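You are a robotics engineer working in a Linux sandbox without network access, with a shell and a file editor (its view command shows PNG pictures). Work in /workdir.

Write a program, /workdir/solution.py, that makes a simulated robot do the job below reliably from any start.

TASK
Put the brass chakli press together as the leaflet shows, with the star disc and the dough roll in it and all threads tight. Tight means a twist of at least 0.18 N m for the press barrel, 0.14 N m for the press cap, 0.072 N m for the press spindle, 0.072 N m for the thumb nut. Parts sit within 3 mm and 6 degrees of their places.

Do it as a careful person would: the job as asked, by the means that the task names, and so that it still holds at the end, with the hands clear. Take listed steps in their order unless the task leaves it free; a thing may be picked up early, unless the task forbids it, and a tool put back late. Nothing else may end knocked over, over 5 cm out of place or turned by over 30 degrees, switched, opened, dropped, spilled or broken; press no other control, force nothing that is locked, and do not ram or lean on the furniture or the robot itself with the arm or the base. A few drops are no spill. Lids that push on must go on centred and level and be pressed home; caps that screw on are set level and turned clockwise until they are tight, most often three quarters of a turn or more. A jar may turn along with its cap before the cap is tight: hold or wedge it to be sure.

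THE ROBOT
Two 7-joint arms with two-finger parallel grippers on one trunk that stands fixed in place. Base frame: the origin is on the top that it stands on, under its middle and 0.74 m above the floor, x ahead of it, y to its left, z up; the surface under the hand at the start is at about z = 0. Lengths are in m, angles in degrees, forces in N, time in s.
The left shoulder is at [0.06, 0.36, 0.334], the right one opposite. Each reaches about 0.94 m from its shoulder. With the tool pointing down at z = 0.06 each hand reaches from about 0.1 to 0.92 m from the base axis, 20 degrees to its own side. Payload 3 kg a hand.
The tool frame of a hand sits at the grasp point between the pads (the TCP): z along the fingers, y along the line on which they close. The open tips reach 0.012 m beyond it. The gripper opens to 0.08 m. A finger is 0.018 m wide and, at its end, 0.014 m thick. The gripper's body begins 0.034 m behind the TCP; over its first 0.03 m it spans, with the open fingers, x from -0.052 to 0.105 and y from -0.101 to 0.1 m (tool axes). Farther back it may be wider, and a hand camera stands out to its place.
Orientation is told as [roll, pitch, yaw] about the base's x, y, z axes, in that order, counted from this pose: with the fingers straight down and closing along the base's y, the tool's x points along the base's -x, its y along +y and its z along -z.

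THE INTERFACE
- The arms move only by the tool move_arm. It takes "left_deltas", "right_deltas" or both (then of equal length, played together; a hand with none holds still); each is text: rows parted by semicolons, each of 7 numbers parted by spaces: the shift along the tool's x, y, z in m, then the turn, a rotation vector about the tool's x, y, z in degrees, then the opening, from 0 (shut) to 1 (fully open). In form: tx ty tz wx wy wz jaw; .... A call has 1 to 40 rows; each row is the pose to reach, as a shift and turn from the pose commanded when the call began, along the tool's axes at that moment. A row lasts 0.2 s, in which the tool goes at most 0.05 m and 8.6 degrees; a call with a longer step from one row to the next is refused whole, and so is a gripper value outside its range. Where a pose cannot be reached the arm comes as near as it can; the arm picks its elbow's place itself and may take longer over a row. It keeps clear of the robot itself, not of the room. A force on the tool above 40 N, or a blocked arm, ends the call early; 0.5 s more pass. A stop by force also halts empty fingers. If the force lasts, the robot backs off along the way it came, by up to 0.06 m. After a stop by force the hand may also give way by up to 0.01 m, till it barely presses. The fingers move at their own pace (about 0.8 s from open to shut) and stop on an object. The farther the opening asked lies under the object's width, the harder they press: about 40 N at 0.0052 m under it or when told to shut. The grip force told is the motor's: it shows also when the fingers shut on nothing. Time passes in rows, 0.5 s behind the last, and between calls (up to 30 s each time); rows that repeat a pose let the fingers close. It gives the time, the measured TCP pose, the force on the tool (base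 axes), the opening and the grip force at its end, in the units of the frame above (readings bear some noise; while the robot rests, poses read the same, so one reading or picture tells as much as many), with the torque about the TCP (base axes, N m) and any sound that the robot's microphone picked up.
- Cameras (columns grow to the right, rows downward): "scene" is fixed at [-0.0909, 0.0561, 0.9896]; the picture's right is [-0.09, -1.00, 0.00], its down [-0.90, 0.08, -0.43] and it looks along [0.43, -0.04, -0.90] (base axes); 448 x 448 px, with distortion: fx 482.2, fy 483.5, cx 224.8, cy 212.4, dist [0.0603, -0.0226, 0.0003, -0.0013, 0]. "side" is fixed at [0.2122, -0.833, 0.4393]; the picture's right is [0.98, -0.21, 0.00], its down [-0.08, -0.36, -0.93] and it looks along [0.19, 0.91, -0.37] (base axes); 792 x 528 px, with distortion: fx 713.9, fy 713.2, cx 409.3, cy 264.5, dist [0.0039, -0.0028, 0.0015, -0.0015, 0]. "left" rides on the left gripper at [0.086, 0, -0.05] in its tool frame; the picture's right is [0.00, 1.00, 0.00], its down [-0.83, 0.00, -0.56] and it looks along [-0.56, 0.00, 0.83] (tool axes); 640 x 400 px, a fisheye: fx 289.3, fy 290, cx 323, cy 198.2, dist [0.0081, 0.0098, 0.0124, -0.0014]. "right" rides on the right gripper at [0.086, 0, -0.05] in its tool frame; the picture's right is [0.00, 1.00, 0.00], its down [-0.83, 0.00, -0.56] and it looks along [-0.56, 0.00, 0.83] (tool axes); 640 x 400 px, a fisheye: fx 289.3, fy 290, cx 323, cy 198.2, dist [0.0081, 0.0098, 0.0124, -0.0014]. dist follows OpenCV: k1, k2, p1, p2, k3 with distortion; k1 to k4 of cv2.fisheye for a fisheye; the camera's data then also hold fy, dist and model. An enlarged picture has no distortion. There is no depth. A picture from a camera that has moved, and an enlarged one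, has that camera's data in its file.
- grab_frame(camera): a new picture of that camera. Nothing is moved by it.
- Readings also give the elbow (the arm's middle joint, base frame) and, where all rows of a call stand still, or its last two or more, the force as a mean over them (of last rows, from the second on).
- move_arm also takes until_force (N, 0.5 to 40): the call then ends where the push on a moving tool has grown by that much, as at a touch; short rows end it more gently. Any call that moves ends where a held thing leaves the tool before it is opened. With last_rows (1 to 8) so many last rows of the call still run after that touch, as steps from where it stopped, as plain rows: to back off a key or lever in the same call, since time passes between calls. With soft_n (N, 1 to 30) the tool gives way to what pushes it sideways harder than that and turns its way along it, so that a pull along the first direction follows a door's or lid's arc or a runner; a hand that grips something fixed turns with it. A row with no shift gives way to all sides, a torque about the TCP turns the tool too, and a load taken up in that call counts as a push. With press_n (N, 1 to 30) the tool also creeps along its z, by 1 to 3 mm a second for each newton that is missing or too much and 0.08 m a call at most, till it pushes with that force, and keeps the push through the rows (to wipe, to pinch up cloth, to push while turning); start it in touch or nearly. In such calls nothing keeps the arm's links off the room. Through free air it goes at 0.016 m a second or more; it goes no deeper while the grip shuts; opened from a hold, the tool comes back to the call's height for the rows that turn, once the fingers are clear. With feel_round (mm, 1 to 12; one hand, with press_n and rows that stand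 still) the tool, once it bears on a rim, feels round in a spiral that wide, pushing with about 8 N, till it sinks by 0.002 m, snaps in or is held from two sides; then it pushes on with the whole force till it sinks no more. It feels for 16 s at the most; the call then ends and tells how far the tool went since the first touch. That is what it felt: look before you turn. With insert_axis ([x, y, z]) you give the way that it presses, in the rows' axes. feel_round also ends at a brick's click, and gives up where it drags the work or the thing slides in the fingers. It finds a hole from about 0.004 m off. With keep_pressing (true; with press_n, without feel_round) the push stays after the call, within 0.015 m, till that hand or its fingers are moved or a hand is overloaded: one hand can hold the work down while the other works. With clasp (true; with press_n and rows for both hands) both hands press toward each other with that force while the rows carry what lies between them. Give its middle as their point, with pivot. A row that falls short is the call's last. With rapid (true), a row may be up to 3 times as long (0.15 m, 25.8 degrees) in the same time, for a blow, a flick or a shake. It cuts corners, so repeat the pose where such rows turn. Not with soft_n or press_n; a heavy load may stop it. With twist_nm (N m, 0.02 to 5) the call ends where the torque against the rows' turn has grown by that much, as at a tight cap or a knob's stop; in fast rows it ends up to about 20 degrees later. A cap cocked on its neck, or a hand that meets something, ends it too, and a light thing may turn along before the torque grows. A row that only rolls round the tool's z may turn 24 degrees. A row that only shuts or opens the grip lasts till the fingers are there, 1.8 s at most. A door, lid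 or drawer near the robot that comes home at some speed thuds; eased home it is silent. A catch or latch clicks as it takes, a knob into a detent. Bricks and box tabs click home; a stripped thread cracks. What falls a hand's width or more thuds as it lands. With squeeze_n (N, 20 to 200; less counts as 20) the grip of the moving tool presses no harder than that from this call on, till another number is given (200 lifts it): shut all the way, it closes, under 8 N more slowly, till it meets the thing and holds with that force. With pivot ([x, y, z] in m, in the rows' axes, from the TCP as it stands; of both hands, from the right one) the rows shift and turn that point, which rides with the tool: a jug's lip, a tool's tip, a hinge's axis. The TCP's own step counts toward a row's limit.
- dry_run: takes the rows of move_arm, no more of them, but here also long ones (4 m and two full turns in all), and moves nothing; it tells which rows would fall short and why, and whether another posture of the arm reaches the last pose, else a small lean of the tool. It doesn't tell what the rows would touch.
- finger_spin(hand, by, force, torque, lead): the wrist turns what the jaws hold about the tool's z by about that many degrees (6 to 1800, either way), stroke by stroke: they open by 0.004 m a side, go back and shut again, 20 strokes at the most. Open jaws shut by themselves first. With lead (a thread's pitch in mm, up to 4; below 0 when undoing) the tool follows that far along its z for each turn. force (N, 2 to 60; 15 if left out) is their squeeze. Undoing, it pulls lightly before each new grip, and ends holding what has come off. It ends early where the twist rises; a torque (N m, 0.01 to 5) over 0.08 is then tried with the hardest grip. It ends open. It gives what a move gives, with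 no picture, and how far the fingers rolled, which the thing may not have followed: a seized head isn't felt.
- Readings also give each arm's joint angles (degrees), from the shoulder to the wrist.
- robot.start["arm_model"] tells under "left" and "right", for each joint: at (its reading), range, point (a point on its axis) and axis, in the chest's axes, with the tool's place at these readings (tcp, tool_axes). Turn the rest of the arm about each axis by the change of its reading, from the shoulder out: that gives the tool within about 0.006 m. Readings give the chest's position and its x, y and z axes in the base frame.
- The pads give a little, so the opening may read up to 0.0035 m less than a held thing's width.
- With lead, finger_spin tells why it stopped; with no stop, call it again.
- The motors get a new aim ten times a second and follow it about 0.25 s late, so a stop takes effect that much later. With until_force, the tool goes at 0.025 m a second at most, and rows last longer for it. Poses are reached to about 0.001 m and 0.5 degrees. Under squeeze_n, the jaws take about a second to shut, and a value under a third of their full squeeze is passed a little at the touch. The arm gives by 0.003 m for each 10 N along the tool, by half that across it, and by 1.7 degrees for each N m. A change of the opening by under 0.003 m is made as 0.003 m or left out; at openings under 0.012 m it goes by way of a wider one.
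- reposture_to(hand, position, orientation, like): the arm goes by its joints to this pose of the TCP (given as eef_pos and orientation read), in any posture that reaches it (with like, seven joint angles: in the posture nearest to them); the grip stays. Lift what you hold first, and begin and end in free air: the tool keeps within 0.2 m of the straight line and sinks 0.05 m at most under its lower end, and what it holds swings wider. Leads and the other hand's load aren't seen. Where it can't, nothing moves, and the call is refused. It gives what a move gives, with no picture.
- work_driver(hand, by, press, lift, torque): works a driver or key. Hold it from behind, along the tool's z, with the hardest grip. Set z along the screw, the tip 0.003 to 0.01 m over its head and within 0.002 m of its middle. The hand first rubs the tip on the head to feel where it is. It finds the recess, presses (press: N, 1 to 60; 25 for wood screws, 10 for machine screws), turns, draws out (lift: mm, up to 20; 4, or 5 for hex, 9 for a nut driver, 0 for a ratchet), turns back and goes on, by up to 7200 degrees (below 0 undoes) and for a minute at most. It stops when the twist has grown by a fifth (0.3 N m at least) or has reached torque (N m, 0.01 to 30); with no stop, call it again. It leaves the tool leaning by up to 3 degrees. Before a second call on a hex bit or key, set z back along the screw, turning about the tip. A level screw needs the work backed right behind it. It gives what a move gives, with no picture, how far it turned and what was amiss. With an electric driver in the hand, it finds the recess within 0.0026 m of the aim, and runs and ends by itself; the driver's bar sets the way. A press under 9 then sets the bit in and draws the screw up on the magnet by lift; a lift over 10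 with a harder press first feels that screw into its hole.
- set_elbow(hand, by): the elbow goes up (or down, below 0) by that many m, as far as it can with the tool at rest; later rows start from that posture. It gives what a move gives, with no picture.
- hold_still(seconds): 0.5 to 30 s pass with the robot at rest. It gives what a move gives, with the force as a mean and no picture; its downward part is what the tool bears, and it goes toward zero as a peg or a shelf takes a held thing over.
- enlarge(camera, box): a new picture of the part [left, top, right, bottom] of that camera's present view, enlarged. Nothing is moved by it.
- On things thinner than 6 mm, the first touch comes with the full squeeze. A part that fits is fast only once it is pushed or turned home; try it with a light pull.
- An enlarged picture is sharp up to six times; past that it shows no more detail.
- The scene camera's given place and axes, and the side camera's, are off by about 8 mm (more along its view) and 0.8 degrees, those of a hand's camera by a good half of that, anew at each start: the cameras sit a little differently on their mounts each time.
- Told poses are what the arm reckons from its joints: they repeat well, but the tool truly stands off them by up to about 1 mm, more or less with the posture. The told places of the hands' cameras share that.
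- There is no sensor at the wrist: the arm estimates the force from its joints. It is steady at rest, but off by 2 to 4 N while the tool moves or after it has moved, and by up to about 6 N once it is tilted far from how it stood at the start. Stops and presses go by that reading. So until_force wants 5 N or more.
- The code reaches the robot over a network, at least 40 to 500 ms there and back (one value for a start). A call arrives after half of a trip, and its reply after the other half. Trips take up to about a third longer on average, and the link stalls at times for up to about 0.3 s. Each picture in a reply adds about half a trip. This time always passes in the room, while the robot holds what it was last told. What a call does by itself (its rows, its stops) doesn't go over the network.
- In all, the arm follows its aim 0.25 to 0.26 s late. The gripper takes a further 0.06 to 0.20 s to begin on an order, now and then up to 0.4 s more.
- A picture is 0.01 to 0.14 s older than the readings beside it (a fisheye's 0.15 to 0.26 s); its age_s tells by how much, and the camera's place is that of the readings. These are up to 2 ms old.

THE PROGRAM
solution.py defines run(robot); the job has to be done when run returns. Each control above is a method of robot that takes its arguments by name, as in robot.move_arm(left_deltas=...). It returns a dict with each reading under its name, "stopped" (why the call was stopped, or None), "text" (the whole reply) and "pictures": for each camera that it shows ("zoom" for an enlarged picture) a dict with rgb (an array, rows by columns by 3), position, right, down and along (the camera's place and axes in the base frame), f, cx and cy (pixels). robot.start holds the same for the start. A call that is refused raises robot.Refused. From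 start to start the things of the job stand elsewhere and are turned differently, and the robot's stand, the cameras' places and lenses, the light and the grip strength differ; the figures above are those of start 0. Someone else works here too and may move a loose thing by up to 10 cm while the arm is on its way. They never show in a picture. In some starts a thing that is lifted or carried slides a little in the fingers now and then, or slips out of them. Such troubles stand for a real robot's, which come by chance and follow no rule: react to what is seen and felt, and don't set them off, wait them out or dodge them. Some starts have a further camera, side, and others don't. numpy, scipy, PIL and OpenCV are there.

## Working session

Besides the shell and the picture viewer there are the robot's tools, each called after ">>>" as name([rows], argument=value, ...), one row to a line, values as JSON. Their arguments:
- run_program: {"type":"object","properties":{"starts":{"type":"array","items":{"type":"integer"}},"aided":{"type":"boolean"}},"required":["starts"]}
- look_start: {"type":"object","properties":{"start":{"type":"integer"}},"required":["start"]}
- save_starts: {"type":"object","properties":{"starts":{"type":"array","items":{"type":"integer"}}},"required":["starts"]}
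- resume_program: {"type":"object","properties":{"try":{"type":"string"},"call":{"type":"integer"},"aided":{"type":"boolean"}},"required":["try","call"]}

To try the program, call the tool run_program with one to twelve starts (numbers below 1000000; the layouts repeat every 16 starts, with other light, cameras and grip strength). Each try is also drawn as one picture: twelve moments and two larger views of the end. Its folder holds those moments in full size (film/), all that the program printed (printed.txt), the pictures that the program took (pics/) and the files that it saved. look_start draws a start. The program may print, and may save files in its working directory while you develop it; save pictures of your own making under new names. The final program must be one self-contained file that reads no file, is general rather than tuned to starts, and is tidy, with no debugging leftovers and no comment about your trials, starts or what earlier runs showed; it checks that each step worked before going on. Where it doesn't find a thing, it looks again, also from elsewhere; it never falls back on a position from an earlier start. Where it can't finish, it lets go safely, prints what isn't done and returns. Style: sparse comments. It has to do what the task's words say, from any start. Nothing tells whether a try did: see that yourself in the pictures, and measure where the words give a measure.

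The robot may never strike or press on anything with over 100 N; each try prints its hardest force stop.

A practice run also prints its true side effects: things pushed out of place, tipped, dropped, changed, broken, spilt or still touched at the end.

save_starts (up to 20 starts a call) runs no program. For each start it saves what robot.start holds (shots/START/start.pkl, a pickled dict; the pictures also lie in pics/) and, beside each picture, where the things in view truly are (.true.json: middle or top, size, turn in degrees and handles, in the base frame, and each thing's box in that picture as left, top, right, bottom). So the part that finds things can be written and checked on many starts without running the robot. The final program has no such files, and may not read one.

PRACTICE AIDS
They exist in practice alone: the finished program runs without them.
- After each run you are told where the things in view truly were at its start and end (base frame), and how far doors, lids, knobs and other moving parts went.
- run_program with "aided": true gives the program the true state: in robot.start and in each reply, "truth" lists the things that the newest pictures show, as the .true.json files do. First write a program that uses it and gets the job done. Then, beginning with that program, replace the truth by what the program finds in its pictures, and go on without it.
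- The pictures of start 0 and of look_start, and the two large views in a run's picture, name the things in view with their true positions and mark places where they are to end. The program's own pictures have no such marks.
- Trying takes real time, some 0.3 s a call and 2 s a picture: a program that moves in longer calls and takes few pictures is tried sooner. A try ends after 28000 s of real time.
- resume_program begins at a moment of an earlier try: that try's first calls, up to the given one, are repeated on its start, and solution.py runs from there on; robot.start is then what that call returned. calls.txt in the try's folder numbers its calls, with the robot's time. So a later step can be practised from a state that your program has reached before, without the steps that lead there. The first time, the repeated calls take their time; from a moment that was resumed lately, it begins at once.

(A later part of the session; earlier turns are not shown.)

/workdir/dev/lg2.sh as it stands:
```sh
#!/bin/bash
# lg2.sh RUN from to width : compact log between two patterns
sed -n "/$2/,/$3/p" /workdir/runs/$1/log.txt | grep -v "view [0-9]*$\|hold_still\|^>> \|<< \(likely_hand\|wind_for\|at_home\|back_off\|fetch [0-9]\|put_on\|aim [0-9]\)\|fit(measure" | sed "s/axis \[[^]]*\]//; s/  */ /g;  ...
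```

```bash
cd /workdir && dev/lg2.sh 055_start7 "CHECKPOINT star" "the barrel has not" 190 | head -150
```

```text
CHECKPOINT star call 108 t 166.9
TRUTH ring [285, 30] t0 z[0, 14] | star disc [285, 30] t0 z[3, 5] | dough roll [148, 254] t94 z[-3, 44] | piston [268, 253] t0 z[8, 41] | crank [270, -251] t0 z[8, 51] | barrel [411, -296] t
<< plan_pick 3.6s barrel foot [ 405.5 -341. 31.2] lean 89.8 head -97.3 q 0.91 | pick left cost 1.2 around 0 slant 90 open 66
 #109 1 rows to 0 0 0 0 0 0 1 -> l t171.4 p[0.2609, 0.2867, 0.6723] o[0.0, 0.1, -65.1] F[0.5, 0.4, -0.1] gap0.0799 g0.1 
 #110 reposture_to -> r t174.0 p[0.4195, -0.0582, 0.4012] o[0.1, -0.2, 22.8] F[0.1, -1.1, 0.5] gap0.0673 g0.0 
 #111 reposture_to -> r t176.4 p[0.2603, -0.2869, 0.6729] o[-0.2, -0.2, 64.9] F[-0.1, -0.3, 0.8] gap0.0673 g0.2 
 #112 reposture_to -> l t178.8 p[0.4905, -0.0108, 0.5076] o[2.3, 3.4, -91.8] F[0.7, 1.5, -0.6] gap0.0799 g0.1 
 #113 reposture_to -> l t181.1 p[0.4109, -0.2963, 0.1266] o[-0.1, 0.4, -120.0] F[0.8, 1.2, 0.4] gap0.0799 g0.1 
 #116 reposture_to -> l t185.8 p[0.4118, -0.2965, 0.1262] o[-0.2, 0.0, 139.9] F[1.1, 0.8, -0.1] gap0.0799 g0.2 
<< inspect 0.6s barrel foot [ 405.8 -340.9 33. ] lean 89.7 head -97.0 q 0.83
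<< plan_pick 5.4s barrel foot [ 405.8 -340.9 33. ] lean 89.7 head -97.0 q 0.83 | pick left cost 0.7 around 0 slant 90 open 66
 #119 1 rows to 0 0 0 0 0 0 0.82 -> l t194.1 p[0.4116, -0.2965, 0.1262] o[-0.2, -0.1, 140.0] F[1.2, 0.8, -0.1] gap0.0660 g0.1 
 #120 reposture_to -> l t197.8 p[0.4078, -0.3273, 0.0829] o[0.1, 0.3, -97.0] F[0.9, 1.0, -0.6] gap0.0660 g0.1 
 fit(pick_up) barrel foot [ 405.8 -340.6 33.5] lean 89.8 head -108.0 q 0.54
 fit(pick_up) barrel foot [ 405.8 -340.8 33.2] lean 89.8 head -140.1 q 0.70
 #123 9 rows to 0.0001 -0.0004 0.0409 -0.08 -0.1 -0.12 0.82 uf8 -> l t202.1 p[0.4072, -0.3271, 0.0421] o[0.1, 0.3, -97.1] F[1.1, 0.2, 1.2] gap0.0660 g0.1 
 #124 3 rows to 0.0001 0.0002 0.0059 -0.08 -0.1 -0.12 0.82 uf8 -> l t203.4 p[0.4072, -0.3265, 0.036] o[0.0, 0.3, -97.1] F[0.3, 0.6, 0.2] gap0.0660 g0.0 
 #125 2 rows to -0.0004 0.0003 0.0028 -0.18 -0.1 -0.12 0.82 uf8 -> l t204.5 p[0.4077, -0.3273, 0.0336] o[0.4, -0.1, -96.6] F[-0.3, 1.3, 0.9] gap0.0660 g0.0 
 #126 1 rows to 0 0 0 0 0 0 0 -> l t206.3 p[0.4077, -0.3273, 0.0333] o[0.4, -0.1, -96.6] F[-0.1, 0.9, 0.8] gap0.0496 g36.1 
 #127 3 rows to -0 0.0001 -0.012 0 0 0 0 -> l t207.7 p[0.4074, -0.3272, 0.045] o[0.4, -0.2, -96.6] F[0.5, 0.1, -3.7] gap0.0496 g35.5 
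 #128 4 rows to -0.0002 0.0004 -0.058 0 0 0 0 -> l t209.2 p[0.4075, -0.3272, 0.1034] o[0.4, -0.2, -96.6] F[0.8, 0.0, -4.1] gap0.0496 g36.2 
<< pick_up 0.2s 
 #129 reposture_to -> l t211.2 p[0.4196, -0.2318, 0.2999] o[0.0, 0.1, -134.2] F[1.7, -0.1, -3.3] gap0.0496 g35.6 
 #130 reposture_to -> l t213.3 p[0.3199, -0.1362, 0.0827] o[-0.2, 0.3, 173.0] F[1.0, -0.3, -2.6] gap0.0496 g35.5 
<< measure_load 0.1s barrel foot [-13.4 0.2 0.8] lean 90.7 head 163.9 q 0.43
 #133 8 rows to -0.0007 -0.0001 0.04 -0.41 -0.6 0.2 0 uf6 -> l t217.3 p[0.319, -0.1357, 0.0424] o[0.2, -0.2, 173.1] F[0.0, 1.7, -1.3] gap0.0496 g36.1 
 #134 3 rows to -0.0001 0.0002 0.0052 -0.01 -0.2 0.2 0 uf6 -> l t218.6 p[0.3182, -0.1363, 0.0377] o[0.2, -0.3, 172.6] F[0.7, 0.9, -1.6] gap0.0496 g35.6 
 #135 3 rows to 0.0005 -0.0004 0.0035 -0.01 -0.1 -0.3 0 uf6 -> l t220.0 p[0.3193, -0.1353, 0.0341] o[0.4, -0.7, 172.9] F[1.3, 1.4, -0.9] gap0.0496 g35.4 
 #136 1 rows to 0 0 0 0 0 0 0.8 -> l t221.1 p[0.3193, -0.1365, 0.0345] o[0.4, -0.7, 172.9] F[0.4, 1.7, -0.1] gap0.0636 g0.0 
 #137 4 rows to 0 0 -0.05 0 0 0 0.8 -> l t222.6 p[0.32, -0.1352, 0.0844] o[0.4, -0.7, 172.9] F[-0.3, 0.0, -1.7] gap0.0636 g0.0 
<< let_down 0.0s 
<< set_down 0.3s 
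<< plan_pick 1.9s barrel foot [ 305.9 -133.8 33. ] lean 90.0 head 173.0 q 0.43 | pick right cost 0.9 around 180 slant -55 open 66
 #138 1 rows to 0 0 0 0 0 0 1 -> r t225.7 p[0.261, -0.2867, 0.6723] o[-0.1, -0.1, 64.8] F[0.2, -0.7, 0.9] gap0.0799 g0.1 
 #139 reposture_to -> l t227.8 p[0.4575, 0.0441, 0.4277] o[0.3, 7.5, -122.9] F[1.1, -0.1, -1.8] gap0.0636 g0.0 
 #140 reposture_to -> l t230.0 p[0.2608, 0.2866, 0.672] o[-0.1, -0.1, -65.0] F[0.6, 0.7, -0.8] gap0.0636 g0.1 
 #141 reposture_to -> r t233.2 p[0.351, -0.1395, 0.1276] o[-0.1, 0.0, 80.0] F[-0.2, -1.2, 0.5] gap0.0799 g0.1 
 #144 reposture_to -> r t238.1 p[0.351, -0.1393, 0.1283] o[0.1, 0.1, -19.9] F[0.3, -0.5, -0.3] gap0.0799 g0.0 
<< inspect 0.5s barrel foot [ 304.5 -138.9 32.9] lean 89.9 head 175.9 q 0.85
<< plan_pick 2.7s barrel foot [ 304.5 -138.9 32.9] lean 89.9 head 175.9 q 0.85 | pick right cost 0.4 around 180 slant -55 open 66
 #147 1 rows to 0 0 0 0 0 0 0.82 -> r t243.7 p[0.351, -0.1392, 0.1283] o[0.1, 0.1, -19.8] F[0.1, -0.5, -0.3] gap0.0660 g0.0 
 #148 reposture_to -> r t245.5 p[0.4066, -0.1462, 0.0734] o[0.2, 35.1, -4.0] F[-0.3, -1.7, -0.2] gap0.0660 g0.1 
 fit(pick_up) barrel foot [ 304.6 -139. 33.1] lean 90.2 head -4.1 q 0.55
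 fit(pick_up) barrel foot [ 304.6 -138.8 33. ] lean 90.0 head 87.6 q 0.77
 #151 9 rows to -0.0001 -0.0003 0.0405 0.55 -0.02 0.41 0.82 uf8 -> r t249.8 p[0.3834, -0.1451, 0.0412] o[-0.7, 35.1, -4.5] F[0.3, -1.2, 0.2] gap0.0660 g0.1 
 #152 4 rows to -0.0004 0.0004 0.0066 -0.02 -0.12 0.08 0.82 uf8 -> r t251.3 p[0.3799, -0.1443, 0.0352] o[-0.7, 35.1, -4.5] F[-0.6, -0.8, 0.4] gap0.0660 g0.0 
 #153 2 rows to 0 0 0.0027 -0.02 -0.12 0.08 0.82 uf8 -> r t252.5 p[0.3785, -0.1441, 0.0332] o[-1.2, 34.7, -4.8] F[-0.4, -1.3, 0.4] gap0.0660 g0.1 
 #154 1 rows to 0 0 0 0 0 0 0 -> r t254.1 p[0.3786, -0.144, 0.0332] o[-1.2, 34.7, -4.8] F[-0.2, -1.1, 0.4] gap0.0496 g36.2 
 #155 3 rows to 0.0068 -0.0002 -0.0099 0 0 0 0 -> r t255.4 p[0.3786, -0.1437, 0.0447] o[-1.2, 34.6, -4.8] F[-1.4, -1.2, -3.3] gap0.0496 g36.0 
 #156 4 rows to 0.0329 -0.001 -0.0477 0 0 0 0 -> r t257.0 p[0.3784, -0.1444, 0.1024] o[-1.2, 34.7, -4.8] F[-0.5, -1.1, -3.4] gap0.0496 g35.9 
<< pick_up 0.3s 
 #157 reposture_to REFUSED reposture_to was refused: it found no way there; nothing moved like [ 32. 24. 14. 122. -16. 90. -184.] now r t257.0 p[0.3784, -0.1444, 0.1024] o[-1.2, 34.7, -4.8] 
 #158 reposture_to -> r t260.6 p[0.3512, -0.1274, 0.111] o[43.8, 1.2, 119.6] F[-1.6, -1.1, -2.5] gap0.0496 g36.0 
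 #159 reposture_to -> r t263.9 p[0.3501, -0.1198, 0.1315] o[0.5, -55.2, -120.7] F[-1.5, -2.3, -3.0] gap0.0496 g35.9 
<< measure_load 0.2s barrel foot [60.5 0.1 43. ] lean 125.1 head -0.7 q 0.72
 #162 8 rows to 0.0328 0.0002 0.0226 0.24 0.15 0.42 0 uf6 -> r t268.0 p[0.3509, -0.1198, 0.0926] o[0.1, -54.6, -120.5] F[-1.6, -1.1, -1.6] gap0.0496 g36.1 
 #163 4 rows to 0.0054 -0.0006 0.0041 -0.02 -0.25 -0.04 0 uf6 -> r t269.6 p[0.3495, -0.1202, 0.0851] o[0.3, -55.1, -120.7] F[-1.4, -0.8, -1.8] gap0.0496 g36.2 
 #164 2 rows to 0.0023 0.0001 0.0007 0.02 0.25 -0.15 0 uf6 -> r t270.7 p[0.35, -0.1196, 0.0831] o[0.3, -55.0, -120.7] F[-0.6, -2.3, -3.0] gap0.0496 g35.7 
 #165 1 rows to 0 0 0 0 0 0 0.8 -> r t271.8 p[0.3505, -0.1192, 0.0829] o[0.3, -55.0, -120.7] F[-1.0, -2.2, -1.0] gap0.0636 g0.0 
 #166 4 rows to 0 0 -0.05 0 0 0 0.8 -> r t273.3 p[0.3705, -0.0842, 0.1114] o[0.3, -55.1, -120.7] F[-0.6, -1.3, -1.8] gap0.0636 g0.0 
<< let_down 0.0s 
<< set_down 0.3s 
<< plan_pick 0.5s barrel foot [ 350. -120.1 8. ] lean 0.0 head 0.0 q 0.72 | pick right cost 1.0 around 90 slant 0 open 66
 #167 1 rows to 0 0 0 0 0 0 1 -> r t275.1 p[0.371, -0.0838, 0.1114] o[0.3, -55.0, -120.7] F[-0.7, -1.7, -1.9] gap0.0796 g0.1 
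 #168 reposture_to -> r t278.6 p[0.35, -0.1201, 0.1682] o[0.0, 0.0, 119.8] F[0.0, -1.1, -0.4] gap0.0796 g0.1 
 #171 reposture_to -> r t283.4 p[0.35, -0.1199, 0.168] o[0.0, 0.0, 19.8] F[0.8, 0.3, 0.6] gap0.0796 g0.1 
 fit(inspect) barrel foot [ 350.5 -119.4 8.3] lean 0.0 head -0.8 q 0.71
<< inspect 0.5s barrel foot [ 350.5 -119.4 8.3] lean 0.0 head -0.0 q 0.57
<< plan_pick 0.4s barrel foot [ 350.5 -119.4 8.3] lean 0.0 head -0.0 q 0.57 | pick right cost 1.0 around 90 slant 0 open 66
 #174 1 rows to 0 0 0 0 0 0 0.82 -> r t286.7 p[0.35, -0.12, 0.1679] o[0.0, 0.0, 19.9] F[0.7, 0.3, 0.7] gap0.0656 g0.0 
 #175 reposture_to -> r t289.2 p[0.3508, -0.1189, 0.1392] o[0.1, 0.2, 90.0] F[-0.3, 0.5, -0.3] gap0.0656 g0.1 
 fit(pick_up) barrel foot [ 350.5 -119.2 8. ] lean 0.3 head -0.1 q 0.69
 fit(pick_up) barrel foot [ 350.5 -119.3 8.3] lean 0.0 head -0.4 q 0.70
 #178 9 rows to 0.0002 0.0003 0.041 0.1 -0.2 0.2 0.82 uf8 -> r t293.5 p[0.3504, -0.1194, 0.0981] o[-0.3, -0.1, 89.8] F[-0.9, -0.4, 0.7] gap0.0656 g0.0 
 #179 3 rows to -0 -0 0.0058 -0.3 0.1 0.2 0.82 uf8 -> r t294.9 p[0.3502, -0.1196, 0.0919] o[0.3, -0.1, 89.5] F[0.2, -0.6, -1.1] gap0.0656 g0.0 
 #180 2 rows to -0.0003 -0.0003 0.0026 0.3 0.1 -0.1 0.82 uf8 -> r t296.0 p[0.3503, -0.1195, 0.0898] o[0.2, -0.1, 89.5] F[0.3, -1.1, -0.6] gap0.0656 g0.1 
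 #181 1 rows to 0 0 0 0 0 0 0 -> r t297.8 p[0.3505, -0.1193, 0.0898] o[-0.1, 0.0, 89.6] F[-1.0, 0.0, 0.6] gap0.0496 g35.8 
 #182 2 rows to 0 -0 -0.012 0 0 0 0 -> r t299.0 p[0.35, -0.1198, 0.1018] o[-0.1, 0.0, 89.7] F[-0.1, -0.8, -2.6] gap0.0496 g35.9 
 #183 4 rows to 0 -0.0001 -0.058 0 0 0 0 -> r t300.5 p[0.3503, -0.1195, 0.1598] o[-0.1, 0.0, 89.7] F[-0.2, -1.1, -3.4] gap0.0496 g36.2 
<< pick_up 0.2s 
 #184 reposture_to -> r t302.2 p[0.2842, 0.0301, 0.2052] o[0.0, 0.0, 120.1] F[1.0, -0.6, -1.2] gap0.0496 g35.9 
 #187 reposture_to -> r t307.6 p[0.2847, 0.0297, 0.2054] o[0.2, -0.1, -0.1] F[-0.4, -1.2, -1.9] gap0.0496 g36.0 
<< measure_load 0.3s barrel foot [-0.1 -0.1 82.8] lean 175.6 head -90.0 q 0.49
<< locate_press 0.1s ring foot [285.3 29.8 -0.7] lean 0.0 head -0.5 q 0.85
 #190 reposture_to -> r t315.6 p[0.2846, 0.03, 0.2052] o[-0.3, -0.1, -142.7] F[-0.6, -1.2, -2.0] gap0.0496 g36.3 
 #191 19 rows to 0.0064 0.0009 0.0916 -0.46 -4.28 0.01 0 uf8 -> r t320.1 p[0.2903, 0.0327, 0.1134] o[0.1, -3.9, -142.2] F[-0.9, -1.5, -1.2] gap0.0496 g35.8 
 #192 3 rows to 0.0008 -0.0006 0.0058 -0.03 -0.48 0.5 0 uf8 -> r t321.4 p[0.2902, 0.0333, 0.1077] o[0.6, -4.4, -142.7] F[-0.1, -1.6, -1.5] gap0.0496 g36.1 
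 #193 3 rows to 0.0006 -0.0003 0.0031 0.44 0.02 0 0 uf8 -> r t322.8 p[0.2899, 0.0343, 0.1049] o[0.1, -4.8, -142.7] F[-0.1, -1.8, -2.0] gap0.0496 g35.9 
 fit(come_down) ring foot [284.6 29.6 -0.9] lean 0.0 head -0.5 q 0.95
<< measure_load 0.1s barrel foot [ 0.7 -0. 82.6] lean 175.1 head -90.0 q 0.44
 #196 2 rows to 0.0002 0.0002 0.0026 -0.1 -0.14 -0 0 uf6 -> r t325.6 p[0.29, 0.0343, 0.102] o[0.1, -4.8, -142.7] F[-0.6, -1.2, -2.3] gap0.0496 g36.1 
 #197 2 rows to 0.0001 0.0004 0.0027 -0.1 -0.14 -0 0 uf6 -> r t326.8 p[0.2904, 0.0339, 0.0992] o[0.1, -4.9, -142.7] F[-0.8, -1.4, -2.3] gap0.0496 g35.2 
<< come_down 0.3s 
 #198 1 rows to 0.0002 -0 0.0029 -0.1 -0.04 -0 0 uf6 -> r t327.7 p[0.2905, 0.0339, 0.0963] o[0.1, -4.8, -142.7] F[-0.7, -1.8, -1.5] gap0.0496 g36.2 
 #199 3 rows to 0.0003 -0.0001 0.006 -0.1 -0.14 -0 0 uf6 -> r t329.3 p[0.2905, 0.034, 0.092] o[0.1, -4.8, -142.7] F[-0.8, -0.6, -0.4] gap0.0496 g36.6 STOP in row 3 (right hand): the force on
<< set_on 0.0s 
 #200 32 rows to -0.0101 -0.0056 0.0008 -10.04 0.21 -119.58 0 {'press_n': 13, 'soft_n': 2} -> r t336.5 p[0.2802, 0.0324, 0.0913] o[-0.1, -4.4, -22.6] F[-1.1, -4.7, 11.1] gap0.0493 g35.7 
 #201 1 rows to 0 0 0 0 0 0 0.77 -> r t338.1 p[0.2802, 0.0323, 0.0914] o[-0.1, -4.3, -22.6] F[0.1, -1.7, 0.5] gap0.0615 g0.1 
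 #202 1 rows to 0 0 -0.0092 0 0 0 0.77 -> r t339.0 p[0.2801, 0.0321, 0.096] o[-0.1, -4.3, -22.6] F[-0.8, -1.4, 0.3] gap0.0615 g0.1 
<< start_thread 0.0s 
 #203 12 rows to 0 0 0 0 0 112 0.77 -> r t342.1 p[0.2797, 0.0321, 0.0962] o[4.0, 1.7, -134.6] F[-1.1, -0.5, -0.3] gap0.0615 g0.2 
 #204 1 rows to 0.0021 0.005 0.008 4 -1.7 -0.06 0.77 -> r t343.1 p[0.2855, 0.0299, 0.0888] o[0.1, 0.2, -135.0] F[-0.5, 1.2, 1.5] gap0.0615 g0.5 
 #205 1 rows to 0 0 0 0 0 0 0 -> r t344.6 p[0.2855, 0.0299, 0.0887] o[0.2, 0.2, -135.0] F[-0.1, 0.0, 0.3] gap0.0000 g27.9 
<< screw TROUBLE the right hand missed its grip
TRUTH ring [258, 7] t0 z[0, 14] | star disc [257, 6] t0 z[3, 5] | dough roll [148, 254] t94 z[-3, 44] | piston [268, 253] t0 z[8, 41] | crank [270, -251] t0 z[8, 51] | barrel [258, 7] t0 z[9
 #206 1 rows to 0 0 0 0 0 0 0.15 -> r t345.7 p[0.2855, 0.0299, 0.0887] o[0.2, 0.2, -135.0] F[-0.1, -0.1, 0.2] gap0.0119 g0.1 
 #207 4 rows to -0 0 -0.06 0 0 0 0.15 -> r t347.3 p[0.2846, 0.0299, 0.1484] o[0.2, 0.3, -135.0] F[-0.8, -0.4, -1.2] gap0.0119 g0.1 
 #208 reposture_to -> r t349.8 p[0.2848, 0.0296, 0.1653] o[-0.2, 0.1, 159.8] F[0.2, -0.4, -1.1] gap0.0119 g0.2 
 #211 reposture_to -> r t354.7 p[0.2852, 0.0297, 0.1651] o[0.0, -0.2, 60.1] F[0.1, -0.7, -0.3] gap0.0119 g0.1 
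<< examine 0.3s 
<< go_on_with 0.3s 
 #214 reposture_to -> r t358.8 p[0.3506, -0.3399, 0.3905] o[14.3, 4.1, 64.0] F[0.4, -0.9, -0.7] gap0.0119 g0.1 
 #217 reposture_to -> r t362.9 p[0.4187, -0.1856, 0.3818] o[12.9, 3.2, 153.0] F[-0.8, -1.5, 0.2] gap0.0119 g0.0 
 #220 reposture_to -> r t370.5 p[0.3284, -0.112, 0.385] o[-11.1, 4.0, -62.6] F[-0.5, -0.9, 0.4] gap0.0119 g0.1 
<< survey 0.3s 
 #223 reposture_to -> r t376.4 p[0.2618, -0.2865, 0.6717] o[0.0, 0.1, 64.9] F[0.0, -1.1, -0.6] gap0.0119 g0.1 
 #224 reposture_to -> l t378.6 p[0.3404, 0.3332, 0.3742] o[-13.3, 3.5, -63.8] F[1.1, 1.2, 0.1] gap0.0636 g0.1 
 #227 reposture_to -> l t382.7 p[0.4158, 0.1982, 0.3795] o[-11.0, 2.4, -152.9] F[-0.3, 2.1, -0.8] gap0.0636 g0.1 
 #230 reposture_to -> l t386.7 p[0.2638, 0.0875, 0.3894] o[-13.3, 1.9, 116.5] F[0.4, 0.7, -0.3] gap0.0636 g0.2 
<< survey 0.4s 
<< locate_press 0.4s ring foot [ 227. -112. 6.6] lean 0.0 head 0.4 q 0.68
<< search_press 0.6s 
<< take_stock 16.9s spare disc foot [365.6 175.3 21.7] lean 1.2 head -0.0 q 1.00
 spare disc foot [365.2 315.6 22.2] lean 2.7 head -0.0 q 1.00
 piston foot [268.1 253. 8.4] lean 1.1 head -0.0 q 0.99
 dough roll foot [125.5 263.2 18.9] lean 87.4 head 157.9 q 0.94
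 thumb nut foot [ 201.1 -276.4 9.8] lean 46.2 head -105.7 q 0.85
 spindle foot [ 359.7 -250. 7.2] lean 0.4 head 0.0 q 0.63
 cap foot [258.3 6.7 1.8] lean 4.7 head -0.0 q 0.49
 #233 reposture_to -> l t410.1 p[0.2611, 0.2867, 0.6723] o[0.2, 0.0, -64.9] F[0.8, 1.3, -1.0] gap0.0636 g0.0 
 #234 reposture_to -> r t412.9 p[0.227, -0.1119, 0.2225] o[-0.1, 0.0, 119.7] F[-0.6, -1.0, -0.1] gap0.0119 g0.0 
 #237 reposture_to -> r t417.4 p[0.2269, -0.1119, 0.2227] o[0.3, -0.1, 19.9] F[-0.3, -1.0, 0.7] gap0.0119 g0.1 
<< examine 0.3s 
<< go_on_with 0.3s 
<< recover 18.9s 
<< fetch TROUBLE the barrel has not been found
```

```bash
cd /workdir && dev/lg2.sh 055_start10 "CHECKPOINT piston" "the press is not where" 200 | grep -v "reposture_to" | head -170
```

```text
CHECKPOINT piston call 419 t 618.7
TRUTH ring [286, -23] t0 z[0, 14] | star disc [287, -24] t0 z[3, 5] | dough roll [287, -23] t180 z[5, 55] | piston [287, -24] t0 z[55, 88] | crank [215, -272] t0 z[8, 51] | barrel [286, -23] t0 z[5, 9
<< plan_pick 0.2s cap foot [ 197.6 -155.3 6.9] lean 0.4 head 0.0 q 0.80 | pick left cost 3.1 around 195 slant 0 open 38
 #420 1 rows to 0 0 0 0 0 0 1 -> l t619.8 p[0.2613, 0.286, 0.672] o[-0.2, 0.1, -64.9] F[0.8, 1.1, 1.4] gap0.0800 g0.0 
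 fit(inspect) cap foot [ 198.5 -154.2 8.2] lean 0.0 head 1.5 q 0.87
<< inspect 0.3s cap foot [ 198.5 -154.2 8.2] lean 0.0 head -0.0 q 0.87
<< plan_pick 0.2s cap foot [ 198.5 -154.2 8.2] lean 0.0 head -0.0 q 0.87 | pick left cost 2.6 around 150 slant 0 open 38
 #429 1 rows to 0 0 0 0 0 0 0.47 -> l t633.6 p[0.1973, -0.1549, 0.1037] o[0.0, 0.0, 100.0] F[0.6, 0.1, -0.2] gap0.0378 g0.2 
 fit(pick_up) cap foot [ 198.5 -154.4 8.3] lean 0.2 head 0.0 q 0.84
 fit(pick_up) cap foot [ 198.5 -154.2 8.2] lean 0.0 head -0.2 q 0.84
 #433 9 rows to 0.0003 0.0001 0.0411 0 0.1 0.18 0.47 uf8 -> l t638.9 p[0.1991, -0.1551, 0.0439] o[0.0, -0.1, 150.0] F[1.5, 0.5, 0.8] gap0.0378 g0.0 
 #434 3 rows to -0.0006 -0.0003 0.0057 0 0.1 0.18 0.47 uf8 -> l t640.1 p[0.1988, -0.1543, 0.0386] o[0.0, 0.3, 149.6] F[-0.9, -1.0, 1.1] gap0.0378 g0.0 
 #435 3 rows to -0.0003 0.0001 0.0034 0 -0.3 -0.22 0.47 uf8 -> l t641.2 p[0.1981, -0.1539, 0.0353] o[-0.1, -0.1, 149.9] F[0.4, -0.4, -0.6] gap0.0378 g0.0 
 #436 1 rows to 0 0 0 0 0 0 0 -> l t642.4 p[0.1981, -0.1538, 0.0351] o[-0.1, -0.1, 149.9] F[0.5, 0.3, 0.0] gap0.0216 g25.7 
 #437 2 rows to -0 -0 -0.012 0 0 0 0 -> l t643.3 p[0.1981, -0.1536, 0.0467] o[0.0, -0.1, 150.0] F[0.2, 1.9, -2.2] gap0.0216 g25.8 
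 #439 REFUSED the cap slipped out of the hand like 0 now l t646.3 p[0.1983, -0.1538, 0.1053] o[0.0, -0.1, 149.9] F[1.0, 1.1, -1.3] gap0.0000 g21.2 
<< pick_up TROUBLE the cap slipped out of the hand
<< fetch TROUBLE the cap slipped out of the hand
TRUTH ring [286, -23] t0 z[0, 14] | star disc [287, -24] t0 z[3, 5] | dough roll [287, -23] t180 z[5, 55] | piston [287, -24] t0 z[55, 88] | crank [215, -272] t0 z[8, 51] | barrel [286, -23] t0 z[5, 9
 #440 1 rows to 0 0 0 0 0 0 0.15 -> l t647.3 p[0.1983, -0.1538, 0.1052] o[0.0, -0.1, 149.9] F[0.9, 1.1, -1.3] gap0.0120 g0.1 
 #441 5 rows to -0 0 -0.06 0 0 0 0.15 -> l t648.8 p[0.198, -0.1531, 0.1648] o[0.0, -0.1, 149.9] F[2.0, 0.7, -0.2] gap0.0120 g0.1 
<< survey 0.3s 
<< survey 0.3s 
<< locate_press 0.4s press foot [286.1 -22.5 -0.7] lean 0.0 head 5.2 q 0.78
<< search_press 0.8s 
<< take_stock 7.1s spare disc foot [364.6 265.7 23.1] lean 1.9 head -0.0 q 1.00
 spare disc foot [364.8 125.5 22.5] lean 1.1 head 0.0 q 0.99
 thumb nut foot [ 334.1 -156. 8.4] lean 30.8 head -42.3 q 0.93
 cap foot [ 197.1 -155.6 7.8] lean 0.5 head -0.0 q 0.77
 crank foot [ 187.3 -262.5 7.8] lean 3.2 head -18.8 q 0.65
 spindle foot [ 360. -300.6 7.5] lean 0.3 head 0.0 q 0.59
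<< recover 8.6s 
<< plan_pick 0.2s cap foot [ 197.1 -155.6 7.8] lean 0.5 head -0.0 q 0.77 | pick left cost 2.7 around 165 slant 0 open 38
 #461 1 rows to 0 0 0 0 0 0 1 -> l t682.2 p[0.2613, 0.2862, 0.6724] o[0.1, 0.0, -65.0] F[-1.2, 1.4, -0.6] gap0.0800 g0.1 
 fit(inspect) cap foot [ 197.3 -154.4 8. ] lean 0.0 head 3.0 q 0.85
<< inspect 0.3s cap foot [ 197.3 -154.4 8. ] lean 0.0 head 0.0 q 0.85
<< plan_pick 0.2s cap foot [ 197.3 -154.4 8. ] lean 0.0 head 0.0 q 0.85 | pick left cost 2.6 around 210 slant 0 open 38
 #470 1 rows to 0 0 0 0 0 0 0.47 -> l t695.7 p[0.1967, -0.1553, 0.1049] o[0.0, -0.2, 100.2] F[2.4, 1.5, 1.5] gap0.0380 g0.1 
 fit(pick_up) cap foot [ 197.4 -154.2 8.5] lean 0.3 head 0.0 q 0.89
 fit(pick_up) cap foot [ 197.4 -154.4 8.2] lean 0.0 head -0.1 q 0.87
 #474 9 rows to 0.0001 0.0002 0.0411 0.1 0.1 -0.02 0.47 uf8 -> l t702.9 p[0.1976, -0.1548, 0.0436] o[0.1, -0.1, -150.1] F[1.3, 1.4, 0.2] gap0.0380 g0.1 
 #475 3 rows to 0 -0.0003 0.0054 0.1 0.1 -0.02 0.47 uf8 -> l t704.0 p[0.1971, -0.155, 0.0381] o[-0.1, 0.4, -150.1] F[0.8, 0.6, 0.6] gap0.0380 g0.0 
 #476 2 rows to 0.0005 -0.0004 0.0029 -0.1 -0.4 -0.02 0.47 uf8 -> l t705.0 p[0.1983, -0.1536, 0.0355] o[0.1, -0.1, -150.1] F[0.8, 1.9, 0.1] gap0.0380 g0.0 
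 #477 1 rows to 0 0 0 0 0 0 0 -> l t706.1 p[0.1979, -0.1537, 0.0356] o[0.1, -0.1, -150.1] F[0.1, 1.7, -0.5] gap0.0214 g25.9 
 #478 2 rows to -0 0 -0.012 0 0 0 0 -> l t707.1 p[0.1978, -0.1534, 0.048] o[0.1, -0.1, -150.1] F[1.1, -0.1, -1.1] gap0.0214 g26.0 
 #479 4 rows to -0.0001 0.0001 -0.058 0 0 0 0 -> l t708.4 p[0.1982, -0.1535, 0.1053] o[0.0, -0.1, -150.0] F[1.5, 1.5, -3.4] gap0.0214 g26.0 
<< pick_up 0.2s 
<< measure_load 0.2s cap foot [-0.5 -0.1 27.2] lean 179.9 head 30.0 q 0.79
<< locate_press 0.0s press foot [286.2 -22.2 -0.1] lean 0.0 head 4.6 q 0.75
 #487 14 rows to 0.0003 -0.0009 0.0674 -0.19 0.14 -0 0 uf8 -> l t725.3 p[0.2857, -0.0225, 0.1383] o[0.0, -0.2, 12.7] F[2.1, 0.7, 0.6] gap0.0214 g25.7 
 #488 3 rows to 0.0001 0.0001 0.0051 -0.09 0.14 0 0 uf8 -> l t726.5 p[0.2858, -0.0225, 0.1334] o[0.4, 0.1, 12.6] F[0.5, 0.3, 0.3] gap0.0214 g26.2 
 #489 3 rows to 0.0001 0.0002 0.0032 0.31 -0.16 -0.1 0 uf8 -> l t727.6 p[0.2856, -0.0224, 0.1309] o[-0.3, 0.2, 12.6] F[0.7, 0.6, -0.2] gap0.0214 g25.9 
 fit(come_down) press foot [286.4 -22.2 0. ] lean 0.0 head 4.6 q 0.62
<< measure_load 0.1s cap foot [-0.4 -0.1 27.2] lean 179.4 head 30.0 q 0.64
 #492 2 rows to 0 0.0001 0.0023 -0.35 -0.76 0 0 uf6 -> l t729.9 p[0.2856, -0.0224, 0.128] o[0.2, -0.5, 12.6] F[0.8, 0.2, -1.7] gap0.0214 g26.4 
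 #493 2 rows to 0.0001 0.0001 0.0028 0.15 -0.06 -0 0 uf6 -> l t730.8 p[0.2856, -0.0221, 0.1252] o[0.2, -0.5, 12.6] F[0.6, 1.1, -1.0] gap0.0214 g25.8 
<< come_down 0.2s 
 #494 1 rows to 0.0001 -0.0001 0.004 0.15 -0.06 -0 0 uf6 -> l t731.5 p[0.2853, -0.022, 0.1218] o[-0.2, -0.8, 12.6] F[-0.4, 1.8, 0.0] gap0.0214 g26.2 
 #495 4 rows to 0 -0.0002 0.0066 -0.25 0.24 -0 0 uf6 -> l t732.9 p[0.2856, -0.0226, 0.1165] o[0.0, -0.6, 12.6] F[-0.4, 2.0, 4.0] gap0.0214 g26.0 
 #496 3 rows to 0.0001 0.0003 0.0043 -0.05 0.04 0 0 uf6 -> l t734.0 p[0.2857, -0.0228, 0.1165] o[0.1, -0.6, 12.6] F[-0.8, 2.1, 1.4] gap0.0214 g26.0 STOP in row 3 (left hand): the force on the tool cha
<< set_on 0.0s 
 #497 32 rows to -0.0013 0.0002 0 -1.26 0.21 -119.99 0 {'press_n': 12, 'soft_n': 2} -> l t740.9 p[0.2869, -0.0227, 0.1146] o[-1.6, 2.0, 132.8] F[0.1, 1.1, 9.3] gap0.0208 g25.7 
 #498 1 rows to 0 0 0 0 0 0 0.41 -> l t742.7 p[0.287, -0.0226, 0.1145] o[-1.3, 1.9, 132.9] F[1.0, -0.8, 0.4] gap0.0328 g0.0 
 #499 1 rows to 0 0 -0.0088 0 0 0 0.41 -> l t743.5 p[0.286, -0.0219, 0.1195] o[-1.8, 1.9, 132.9] F[1.8, -0.2, -0.4] gap0.0328 g0.0 
<< start_thread 0.0s 
 #500 11 rows to 0 0 0 0 0 135.7 0.41 -> l t746.2 p[0.2864, -0.022, 0.1201] o[0.2, -2.4, -2.5] F[1.1, -0.5, 1.2] gap0.0328 g0.1 
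 #501 1 rows to 0.0005 -0.0002 0.0054 0.2 2.4 0 0.41 -> l t747.1 p[0.2857, -0.0223, 0.1141] o[0.0, -0.2, -2.8] F[1.3, -0.4, 1.7] gap0.0328 g0.1 
 #502 1 rows to 0 0 0 0 0 0 0 -> l t748.3 p[0.2857, -0.0222, 0.1141] o[0.0, -0.2, -2.8] F[1.5, 0.5, 1.7] gap0.0214 g26.2 
 #503 14 rows to 0 0 0 -0 -0 -120 0 {'press_n': 12, 'soft_n': 2} -> l t752.1 p[0.287, -0.023, 0.1116] o[0.0, 0.0, 117.1] F[0.5, -1.2, 11.7] gap0.0208 g25.2 
 #504 1 rows to 0 0 0 0 0 0 0.41 -> l t753.5 p[0.287, -0.023, 0.1116] o[0.0, 0.0, 117.1] F[0.1, 0.3, 0.6] gap0.0328 g0.0 
 #505 1 rows to 0 0 -0.0088 0 0 0 0.41 -> l t754.2 p[0.2862, -0.0208, 0.1163] o[-0.5, -0.2, 117.1] F[-0.1, 0.4, -0.6] gap0.0328 g0.1 
 #506 11 rows to 0 0 0 0 0 125 0.41 -> l t757.0 p[0.2863, -0.0211, 0.1168] o[0.4, -0.2, -7.3] F[1.6, 0.8, -0.7] gap0.0328 g0.2 
 #507 1 rows to -0.0009 -0.0018 0.0035 0.4 0.2 0 0.41 -> l t757.7 p[0.2867, -0.0225, 0.1136] o[0.0, 0.1, -8.1] F[2.5, 0.7, 0.0] gap0.0328 g0.2 
 #508 1 rows to 0 0 0 0 0 0 0 -> l t758.9 p[0.2867, -0.0223, 0.1136] o[-0.1, 0.1, -8.1] F[2.6, 1.3, 0.0] gap0.0216 g26.3 
 #509 12 rows to 0 0 0 -0 -0 -170 0 {'press_n': 12, 'soft_n': 2} -> l t762.1 p[0.2866, -0.0224, 0.1124] o[0.1, 0.9, 162.3] F[0.9, -1.2, 12.7] gap0.0216 g25.7 
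 #510 1 rows to 0 0 0 0 0 0 0.42 -> l t763.9 p[0.2864, -0.0223, 0.1123] o[0.0, 0.7, 162.3] F[-0.6, 0.3, 1.4] gap0.0336 g0.0 
 #511 1 rows to 0 0 -0.0088 0 0 0 0.42 -> l t764.6 p[0.2853, -0.0207, 0.1169] o[0.0, 0.7, 162.3] F[-0.2, -0.4, -0.4] gap0.0336 g0.1 
 #512 9 rows to 0 0 0 0 0 166.2 0.42 -> l t767.0 p[0.2854, -0.0211, 0.1174] o[0.2, -0.5, -3.8] F[1.8, 0.8, 0.7] gap0.0336 g0.0 
 #513 2 rows to 0 0 0 0 0 30 0.42 -> l t768.0 p[0.2853, -0.0212, 0.1174] o[0.2, -0.5, -34.3] F[2.4, -0.1, 1.3] gap0.0336 g0.0 
 #514 2 rows to 0 0 0 0 0 30 0.42 -> l t768.9 p[0.286, -0.0209, 0.1173] o[0.5, -0.4, -64.4] F[2.0, 0.1, 1.8] gap0.0336 g0.0 
 #515 2 rows to 0 0 0 0 0 30 0.42 -> l t769.9 p[0.2861, -0.0208, 0.117] o[0.7, -0.1, -94.6] F[0.8, 2.8, -1.7] gap0.0336 g0.1 
 #516 2 rows to 0 0 0 0 0 30 0.42 -> l t770.8 p[0.2856, -0.0214, 0.117] o[0.8, 0.4, -124.6] F[0.9, -0.9, 0.1] gap0.0336 g0.2 
 #517 2 rows to 0 0 0 0 0 30 0.42 -> l t771.8 p[0.2859, -0.0213, 0.117] o[0.2, 0.4, -154.4] F[0.9, 0.0, 1.4] gap0.0336 g0.1 
 #518 2 rows to 0 0 0 0 0 30 0.42 -> l t772.7 p[0.2855, -0.0212, 0.1171] o[0.3, 0.5, 175.5] F[-0.1, 0.7, 0.0] gap0.0336 g0.1 
 #519 2 rows to 0 0 0 0 0 30 0.42 -> l t773.6 p[0.2858, -0.0209, 0.1173] o[-0.1, 0.8, 145.7] F[2.2, -0.4, 0.1] gap0.0336 g0.0 
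 #520 2 rows to 0 0 0 0 0 30 0.42 -> l t774.6 p[0.2858, -0.0207, 0.1174] o[-0.3, 0.5, 115.4] F[1.6, 0.9, -0.6] gap0.0336 g0.1 
TWIST P0 n8 0.110
<< feel_twist 0.0s 
 #521 11 rows to 0 0 0 0 0 125.4 0.42 -> l t777.5 p[0.2854, -0.0211, 0.1173] o[-0.1, -0.5, -9.1] F[-0.1, -0.3, 0.5] gap0.0336 g0.1 
 #522 1 rows to -0.0013 -0.0011 0.0053 -0.1 0.5 -0 0.42 -> l t778.2 p[0.2869, -0.0225, 0.1121] o[0.2, -0.1, -9.4] F[0.5, 0.2, -1.3] gap0.0336 g0.1 
 #523 1 rows to 0 0 0 0 0 0 0 -> l t779.4 p[0.2869, -0.0224, 0.1122] o[0.2, -0.1, -9.4] F[0.4, 0.3, -1.3] gap0.0214 g26.3 
 #524 4 rows to 0 0 0 0 0 30 0 {'press_n': 29.0, 'soft_n': 2} -> l t780.4 p[0.2872, -0.0221, 0.1105] o[0.1, 0.0, -9.3] F[-0.4, 1.2, -0.2] gap0.0210 g26.6 STOP in row 3 (left hand): the force on the to
TWIST P29 n0 nan
<< feel_twist 0.0s 
 #525 1 rows to 0 0 0 0 0 0 0.41 -> l t781.3 p[0.2872, -0.0221, 0.1105] o[0.1, 0.0, -9.3] F[-0.1, 0.4, -0.7] gap0.0332 g0.1 
 #526 1 rows to 0 0 -0.0156 0 0 0 0.41 -> l t782.1 p[0.2871, -0.0219, 0.1255] o[0.1, -0.1, -9.4] F[1.9, -0.4, 0.0] gap0.0332 g0.2 
 #527 1 rows to 0 0 0 0 0 -19.7 0.41 -> l t782.8 p[0.2878, -0.0222, 0.126] o[0.1, -0.1, 10.8] F[-0.2, 1.8, -0.8] gap0.0332 g0.0 
 #528 2 rows to 0.0006 0.0002 0.014 0.1 0.1 0 0.41 -> l t783.8 p[0.2869, -0.0229, 0.1115] o[0.2, 0.0, 10.5] F[2.1, -0.1, -0.4] gap0.0332 g0.0 
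 #529 1 rows to 0 0 0 0 0 0 0 -> l t784.9 p[0.287, -0.0227, 0.1116] o[0.1, 0.0, 10.5] F[2.3, 0.9, -0.3] gap0.0218 g26.5 
 #530 4 rows to 0 0 0 0 0 30 0 {'press_n': 29.0, 'soft_n': 2} -> l t786.0 p[0.2869, -0.0224, 0.1104] o[0.1, -0.1, 10.4] F[1.9, 1.6, 0.6] gap0.0218 g26.2 STOP in row 3 (left hand): the force on the too
TWIST P29 n0 nan
<< feel_twist 0.0s 
 #531 1 rows to 0 0 0 0 0 0 0.42 -> l t787.1 p[0.2868, -0.0224, 0.1104] o[0.1, -0.1, 10.4] F[2.0, 0.6, 0.6] gap0.0338 g0.6 
 #532 1 rows to 0 0 -0.0156 0 0 0 0.42 -> l t787.9 p[0.2877, -0.0225, 0.1262] o[0.0, -0.1, 10.4] F[3.7, 0.0, -0.3] gap0.0338 g0.0 
 #533 1 rows to 0 0 0 0 0 -0.3 0.42 -> l t788.6 p[0.2875, -0.0224, 0.1259] o[0.1, -0.1, 10.4] F[3.7, 0.2, -0.5] gap0.0338 g0.1 
 #534 2 rows to 0.0006 0.0001 0.0139 0.1 0.1 0 0.42 -> l t789.6 p[0.286, -0.0229, 0.1124] o[0.1, 0.0, 10.4] F[1.3, 0.4, -1.0] gap0.0338 g0.0 
 #535 1 rows to 0 0 0 0 0 0 0 -> l t790.7 p[0.2859, -0.0226, 0.1121] o[0.0, 0.0, 10.9] F[0.4, 1.1, -1.3] gap0.0218 g25.9 
 #536 4 rows to 0 0 0 0 0 30 0 {'press_n': 29.0, 'soft_n': 2} -> l t791.8 p[0.2862, -0.0225, 0.1104] o[0.2, -0.1, 10.8] F[-0.6, 0.9, -0.8] gap0.0218 g25.9 STOP in row 3 (left hand): the force on the t
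TWIST P29 n0 nan
<< feel_twist 0.0s 
 #537 1 rows to 0 0 0 0 0 0 0.42 -> l t792.8 p[0.2862, -0.0226, 0.1104] o[0.2, -0.1, 10.8] F[0.0, -0.4, -1.3] gap0.0338 g0.1 
 #538 1 rows to 0 0 -0.0156 0 0 0 0.42 -> l t793.5 p[0.2861, -0.0225, 0.1257] o[0.1, -0.1, 10.8] F[1.4, 0.5, -0.7] gap0.0338 g0.0 
 #539 1 rows to 0 0 0 0 0 0.3 0.42 -> l t794.2 p[0.286, -0.0226, 0.1255] o[0.2, -0.1, 10.8] F[1.2, 0.4, -0.7] gap0.0338 g0.0 
 #540 2 rows to -0.0002 0 0.0135 0.2 0.1 0 0.42 -> l t795.2 p[0.2867, -0.0232, 0.1126] o[0.2, 0.0, 10.8] F[1.0, 1.4, -0.5] gap0.0338 g0.1 
 #541 1 rows to 0 0 0 0 0 0 0 -> l t796.2 p[0.2866, -0.0228, 0.1126] o[0.1, 0.0, 10.3] F[0.5, 2.4, -0.9] gap0.0216 g25.7 
 #542 4 rows to 0 0 0 0 0 30 0 {'press_n': 29.0, 'soft_n': 2} -> l t797.5 p[0.2866, -0.0227, 0.1122] o[0.0, -0.4, -19.2] F[-1.8, 2.6, 25.3] gap0.0216 g25.2 
 #543 4 rows to 0 0 0 0 0 30 0 {'press_n': 29.0, 'soft_n': 2} -> l t798.9 p[0.2867, -0.023, 0.112] o[0.2, -0.5, -49.2] F[0.5, -0.2, 28.6] gap0.0216 g25.8 
 #544 4 rows to 0 0 0 0 0 30 0 {'press_n': 29.0, 'soft_n': 2} -> l t800.2 p[0.2862, -0.0218, 0.1116] o[0.8, -0.5, -79.0] F[-0.7, -0.1, 26.1] gap0.0210 g26.0 
 #545 4 rows to 0 0 0 0 0 30 0 {'press_n': 29.0, 'soft_n': 2} -> l t801.5 p[0.287, -0.0227, 0.1114] o[0.9, -0.3, -108.8] F[0.9, 0.1, 28.0] gap0.0210 g25.8 
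 #546 4 rows to 0 0 0 0 0 30 0 {'press_n': 29.0, 'soft_n': 2} -> l t802.9 p[0.2889, -0.0222, 0.1116] o[1.2, -0.3, -138.7] F[5.8, 1.3, 32.5] gap0.0216 g25.8 
 #547 4 rows to 0 0 0 0 0 30 0 {'press_n': 29.0, 'soft_n': 2} -> l t804.2 p[0.2885, -0.023, 0.1114] o[1.3, 0.1, -168.5] F[-0.4, -3.0, 30.5] gap0.0210 g25.8 
 #548 4 rows to 0 0 0 0 0 30 0 {'press_n': 29.0, 'soft_n': 2} -> l t805.6 p[0.2883, -0.0235, 0.1113] o[1.3, -0.3, 162.0] F[0.5, 1.2, 32.1] gap0.0210 g25.9 
 #549 4 rows to 0 0 0 0 0 30 0 {'press_n': 29.0, 'soft_n': 2} -> l t807.0 p[0.2865, -0.0248, 0.1111] o[1.7, -0.5, 131.7] F[-1.1, -4.7, 26.4] gap0.0208 g26.0 
TWIST P29 n8 0.227
<< feel_twist 0.1s 
 #550 1 rows to 0 0 0 0 0 0 0.41 -> l t808.6 p[0.2864, -0.0248, 0.1107] o[1.7, -0.5, 131.7] F[0.6, -0.7, -0.3] gap0.0330 g0.2 
 #551 1 rows to 0 0 -0.0156 0 0 0 0.41 -> l t809.3 p[0.287, -0.0201, 0.1174] o[1.1, -0.6, 131.7] F[0.7, 0.3, -0.6] gap0.0330 g0.1 
 #552 10 rows to 0 0 0 0 0 144.3 0.41 -> l t811.9 p[0.288, -0.0214, 0.1234] o[-0.9, 1.2, -11.9] F[1.4, 2.1, 15.0] gap0.0328 g0.0 
 #553 2 rows to 0.0005 -0.0035 0.0115 -0.9 -1.2 0.01 0.41 -> l t813.0 p[0.2904, -0.0279, 0.124] o[-1.7, -0.1, -11.7] F[-0.3, 1.6, 2.9] gap0.0330 g0.1 STOP in row 2 (left hand): the force on the tool p
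 #554 1 rows to 0 0 0 0 0 0 0 -> l t814.4 p[0.2902, -0.0274, 0.1242] o[-1.2, -0.4, -12.2] F[0.4, 0.2, 3.2] gap0.0000 g20.7 
<< tighten TROUBLE the left hand missed its grip
<< screw TROUBLE the left hand missed its grip
TRUTH ring [253, -36] t34 z[-1, 44] | star disc [252, -37] t34 z[0, 39] | dough roll [268, -35] t146 z[5, 74] | piston [290, -32] t34 z[47, 102] | crank [215, -272] t0 z[8, 51] | barrel [277, -34] t34
 #555 1 rows to 0 0 0 0 0 0 0.15 -> l t815.3 p[0.2904, -0.0277, 0.1242] o[-1.3, -0.4, -12.2] F[0.6, -0.1, 3.2] gap0.0120 g0.2 
 #556 4 rows to -0 0 -0.06 0 0 0 0.15 -> l t816.7 p[0.2897, -0.0261, 0.1835] o[-1.2, -0.4, -12.2] F[2.8, -2.0, 1.1] gap0.0120 g0.1 
<< examine 0.4s 
<< go_on_with 0.4s 
<< survey 0.3s 
<< survey 0.4s 
<< locate_press TROUBLE the press is not where it was
```

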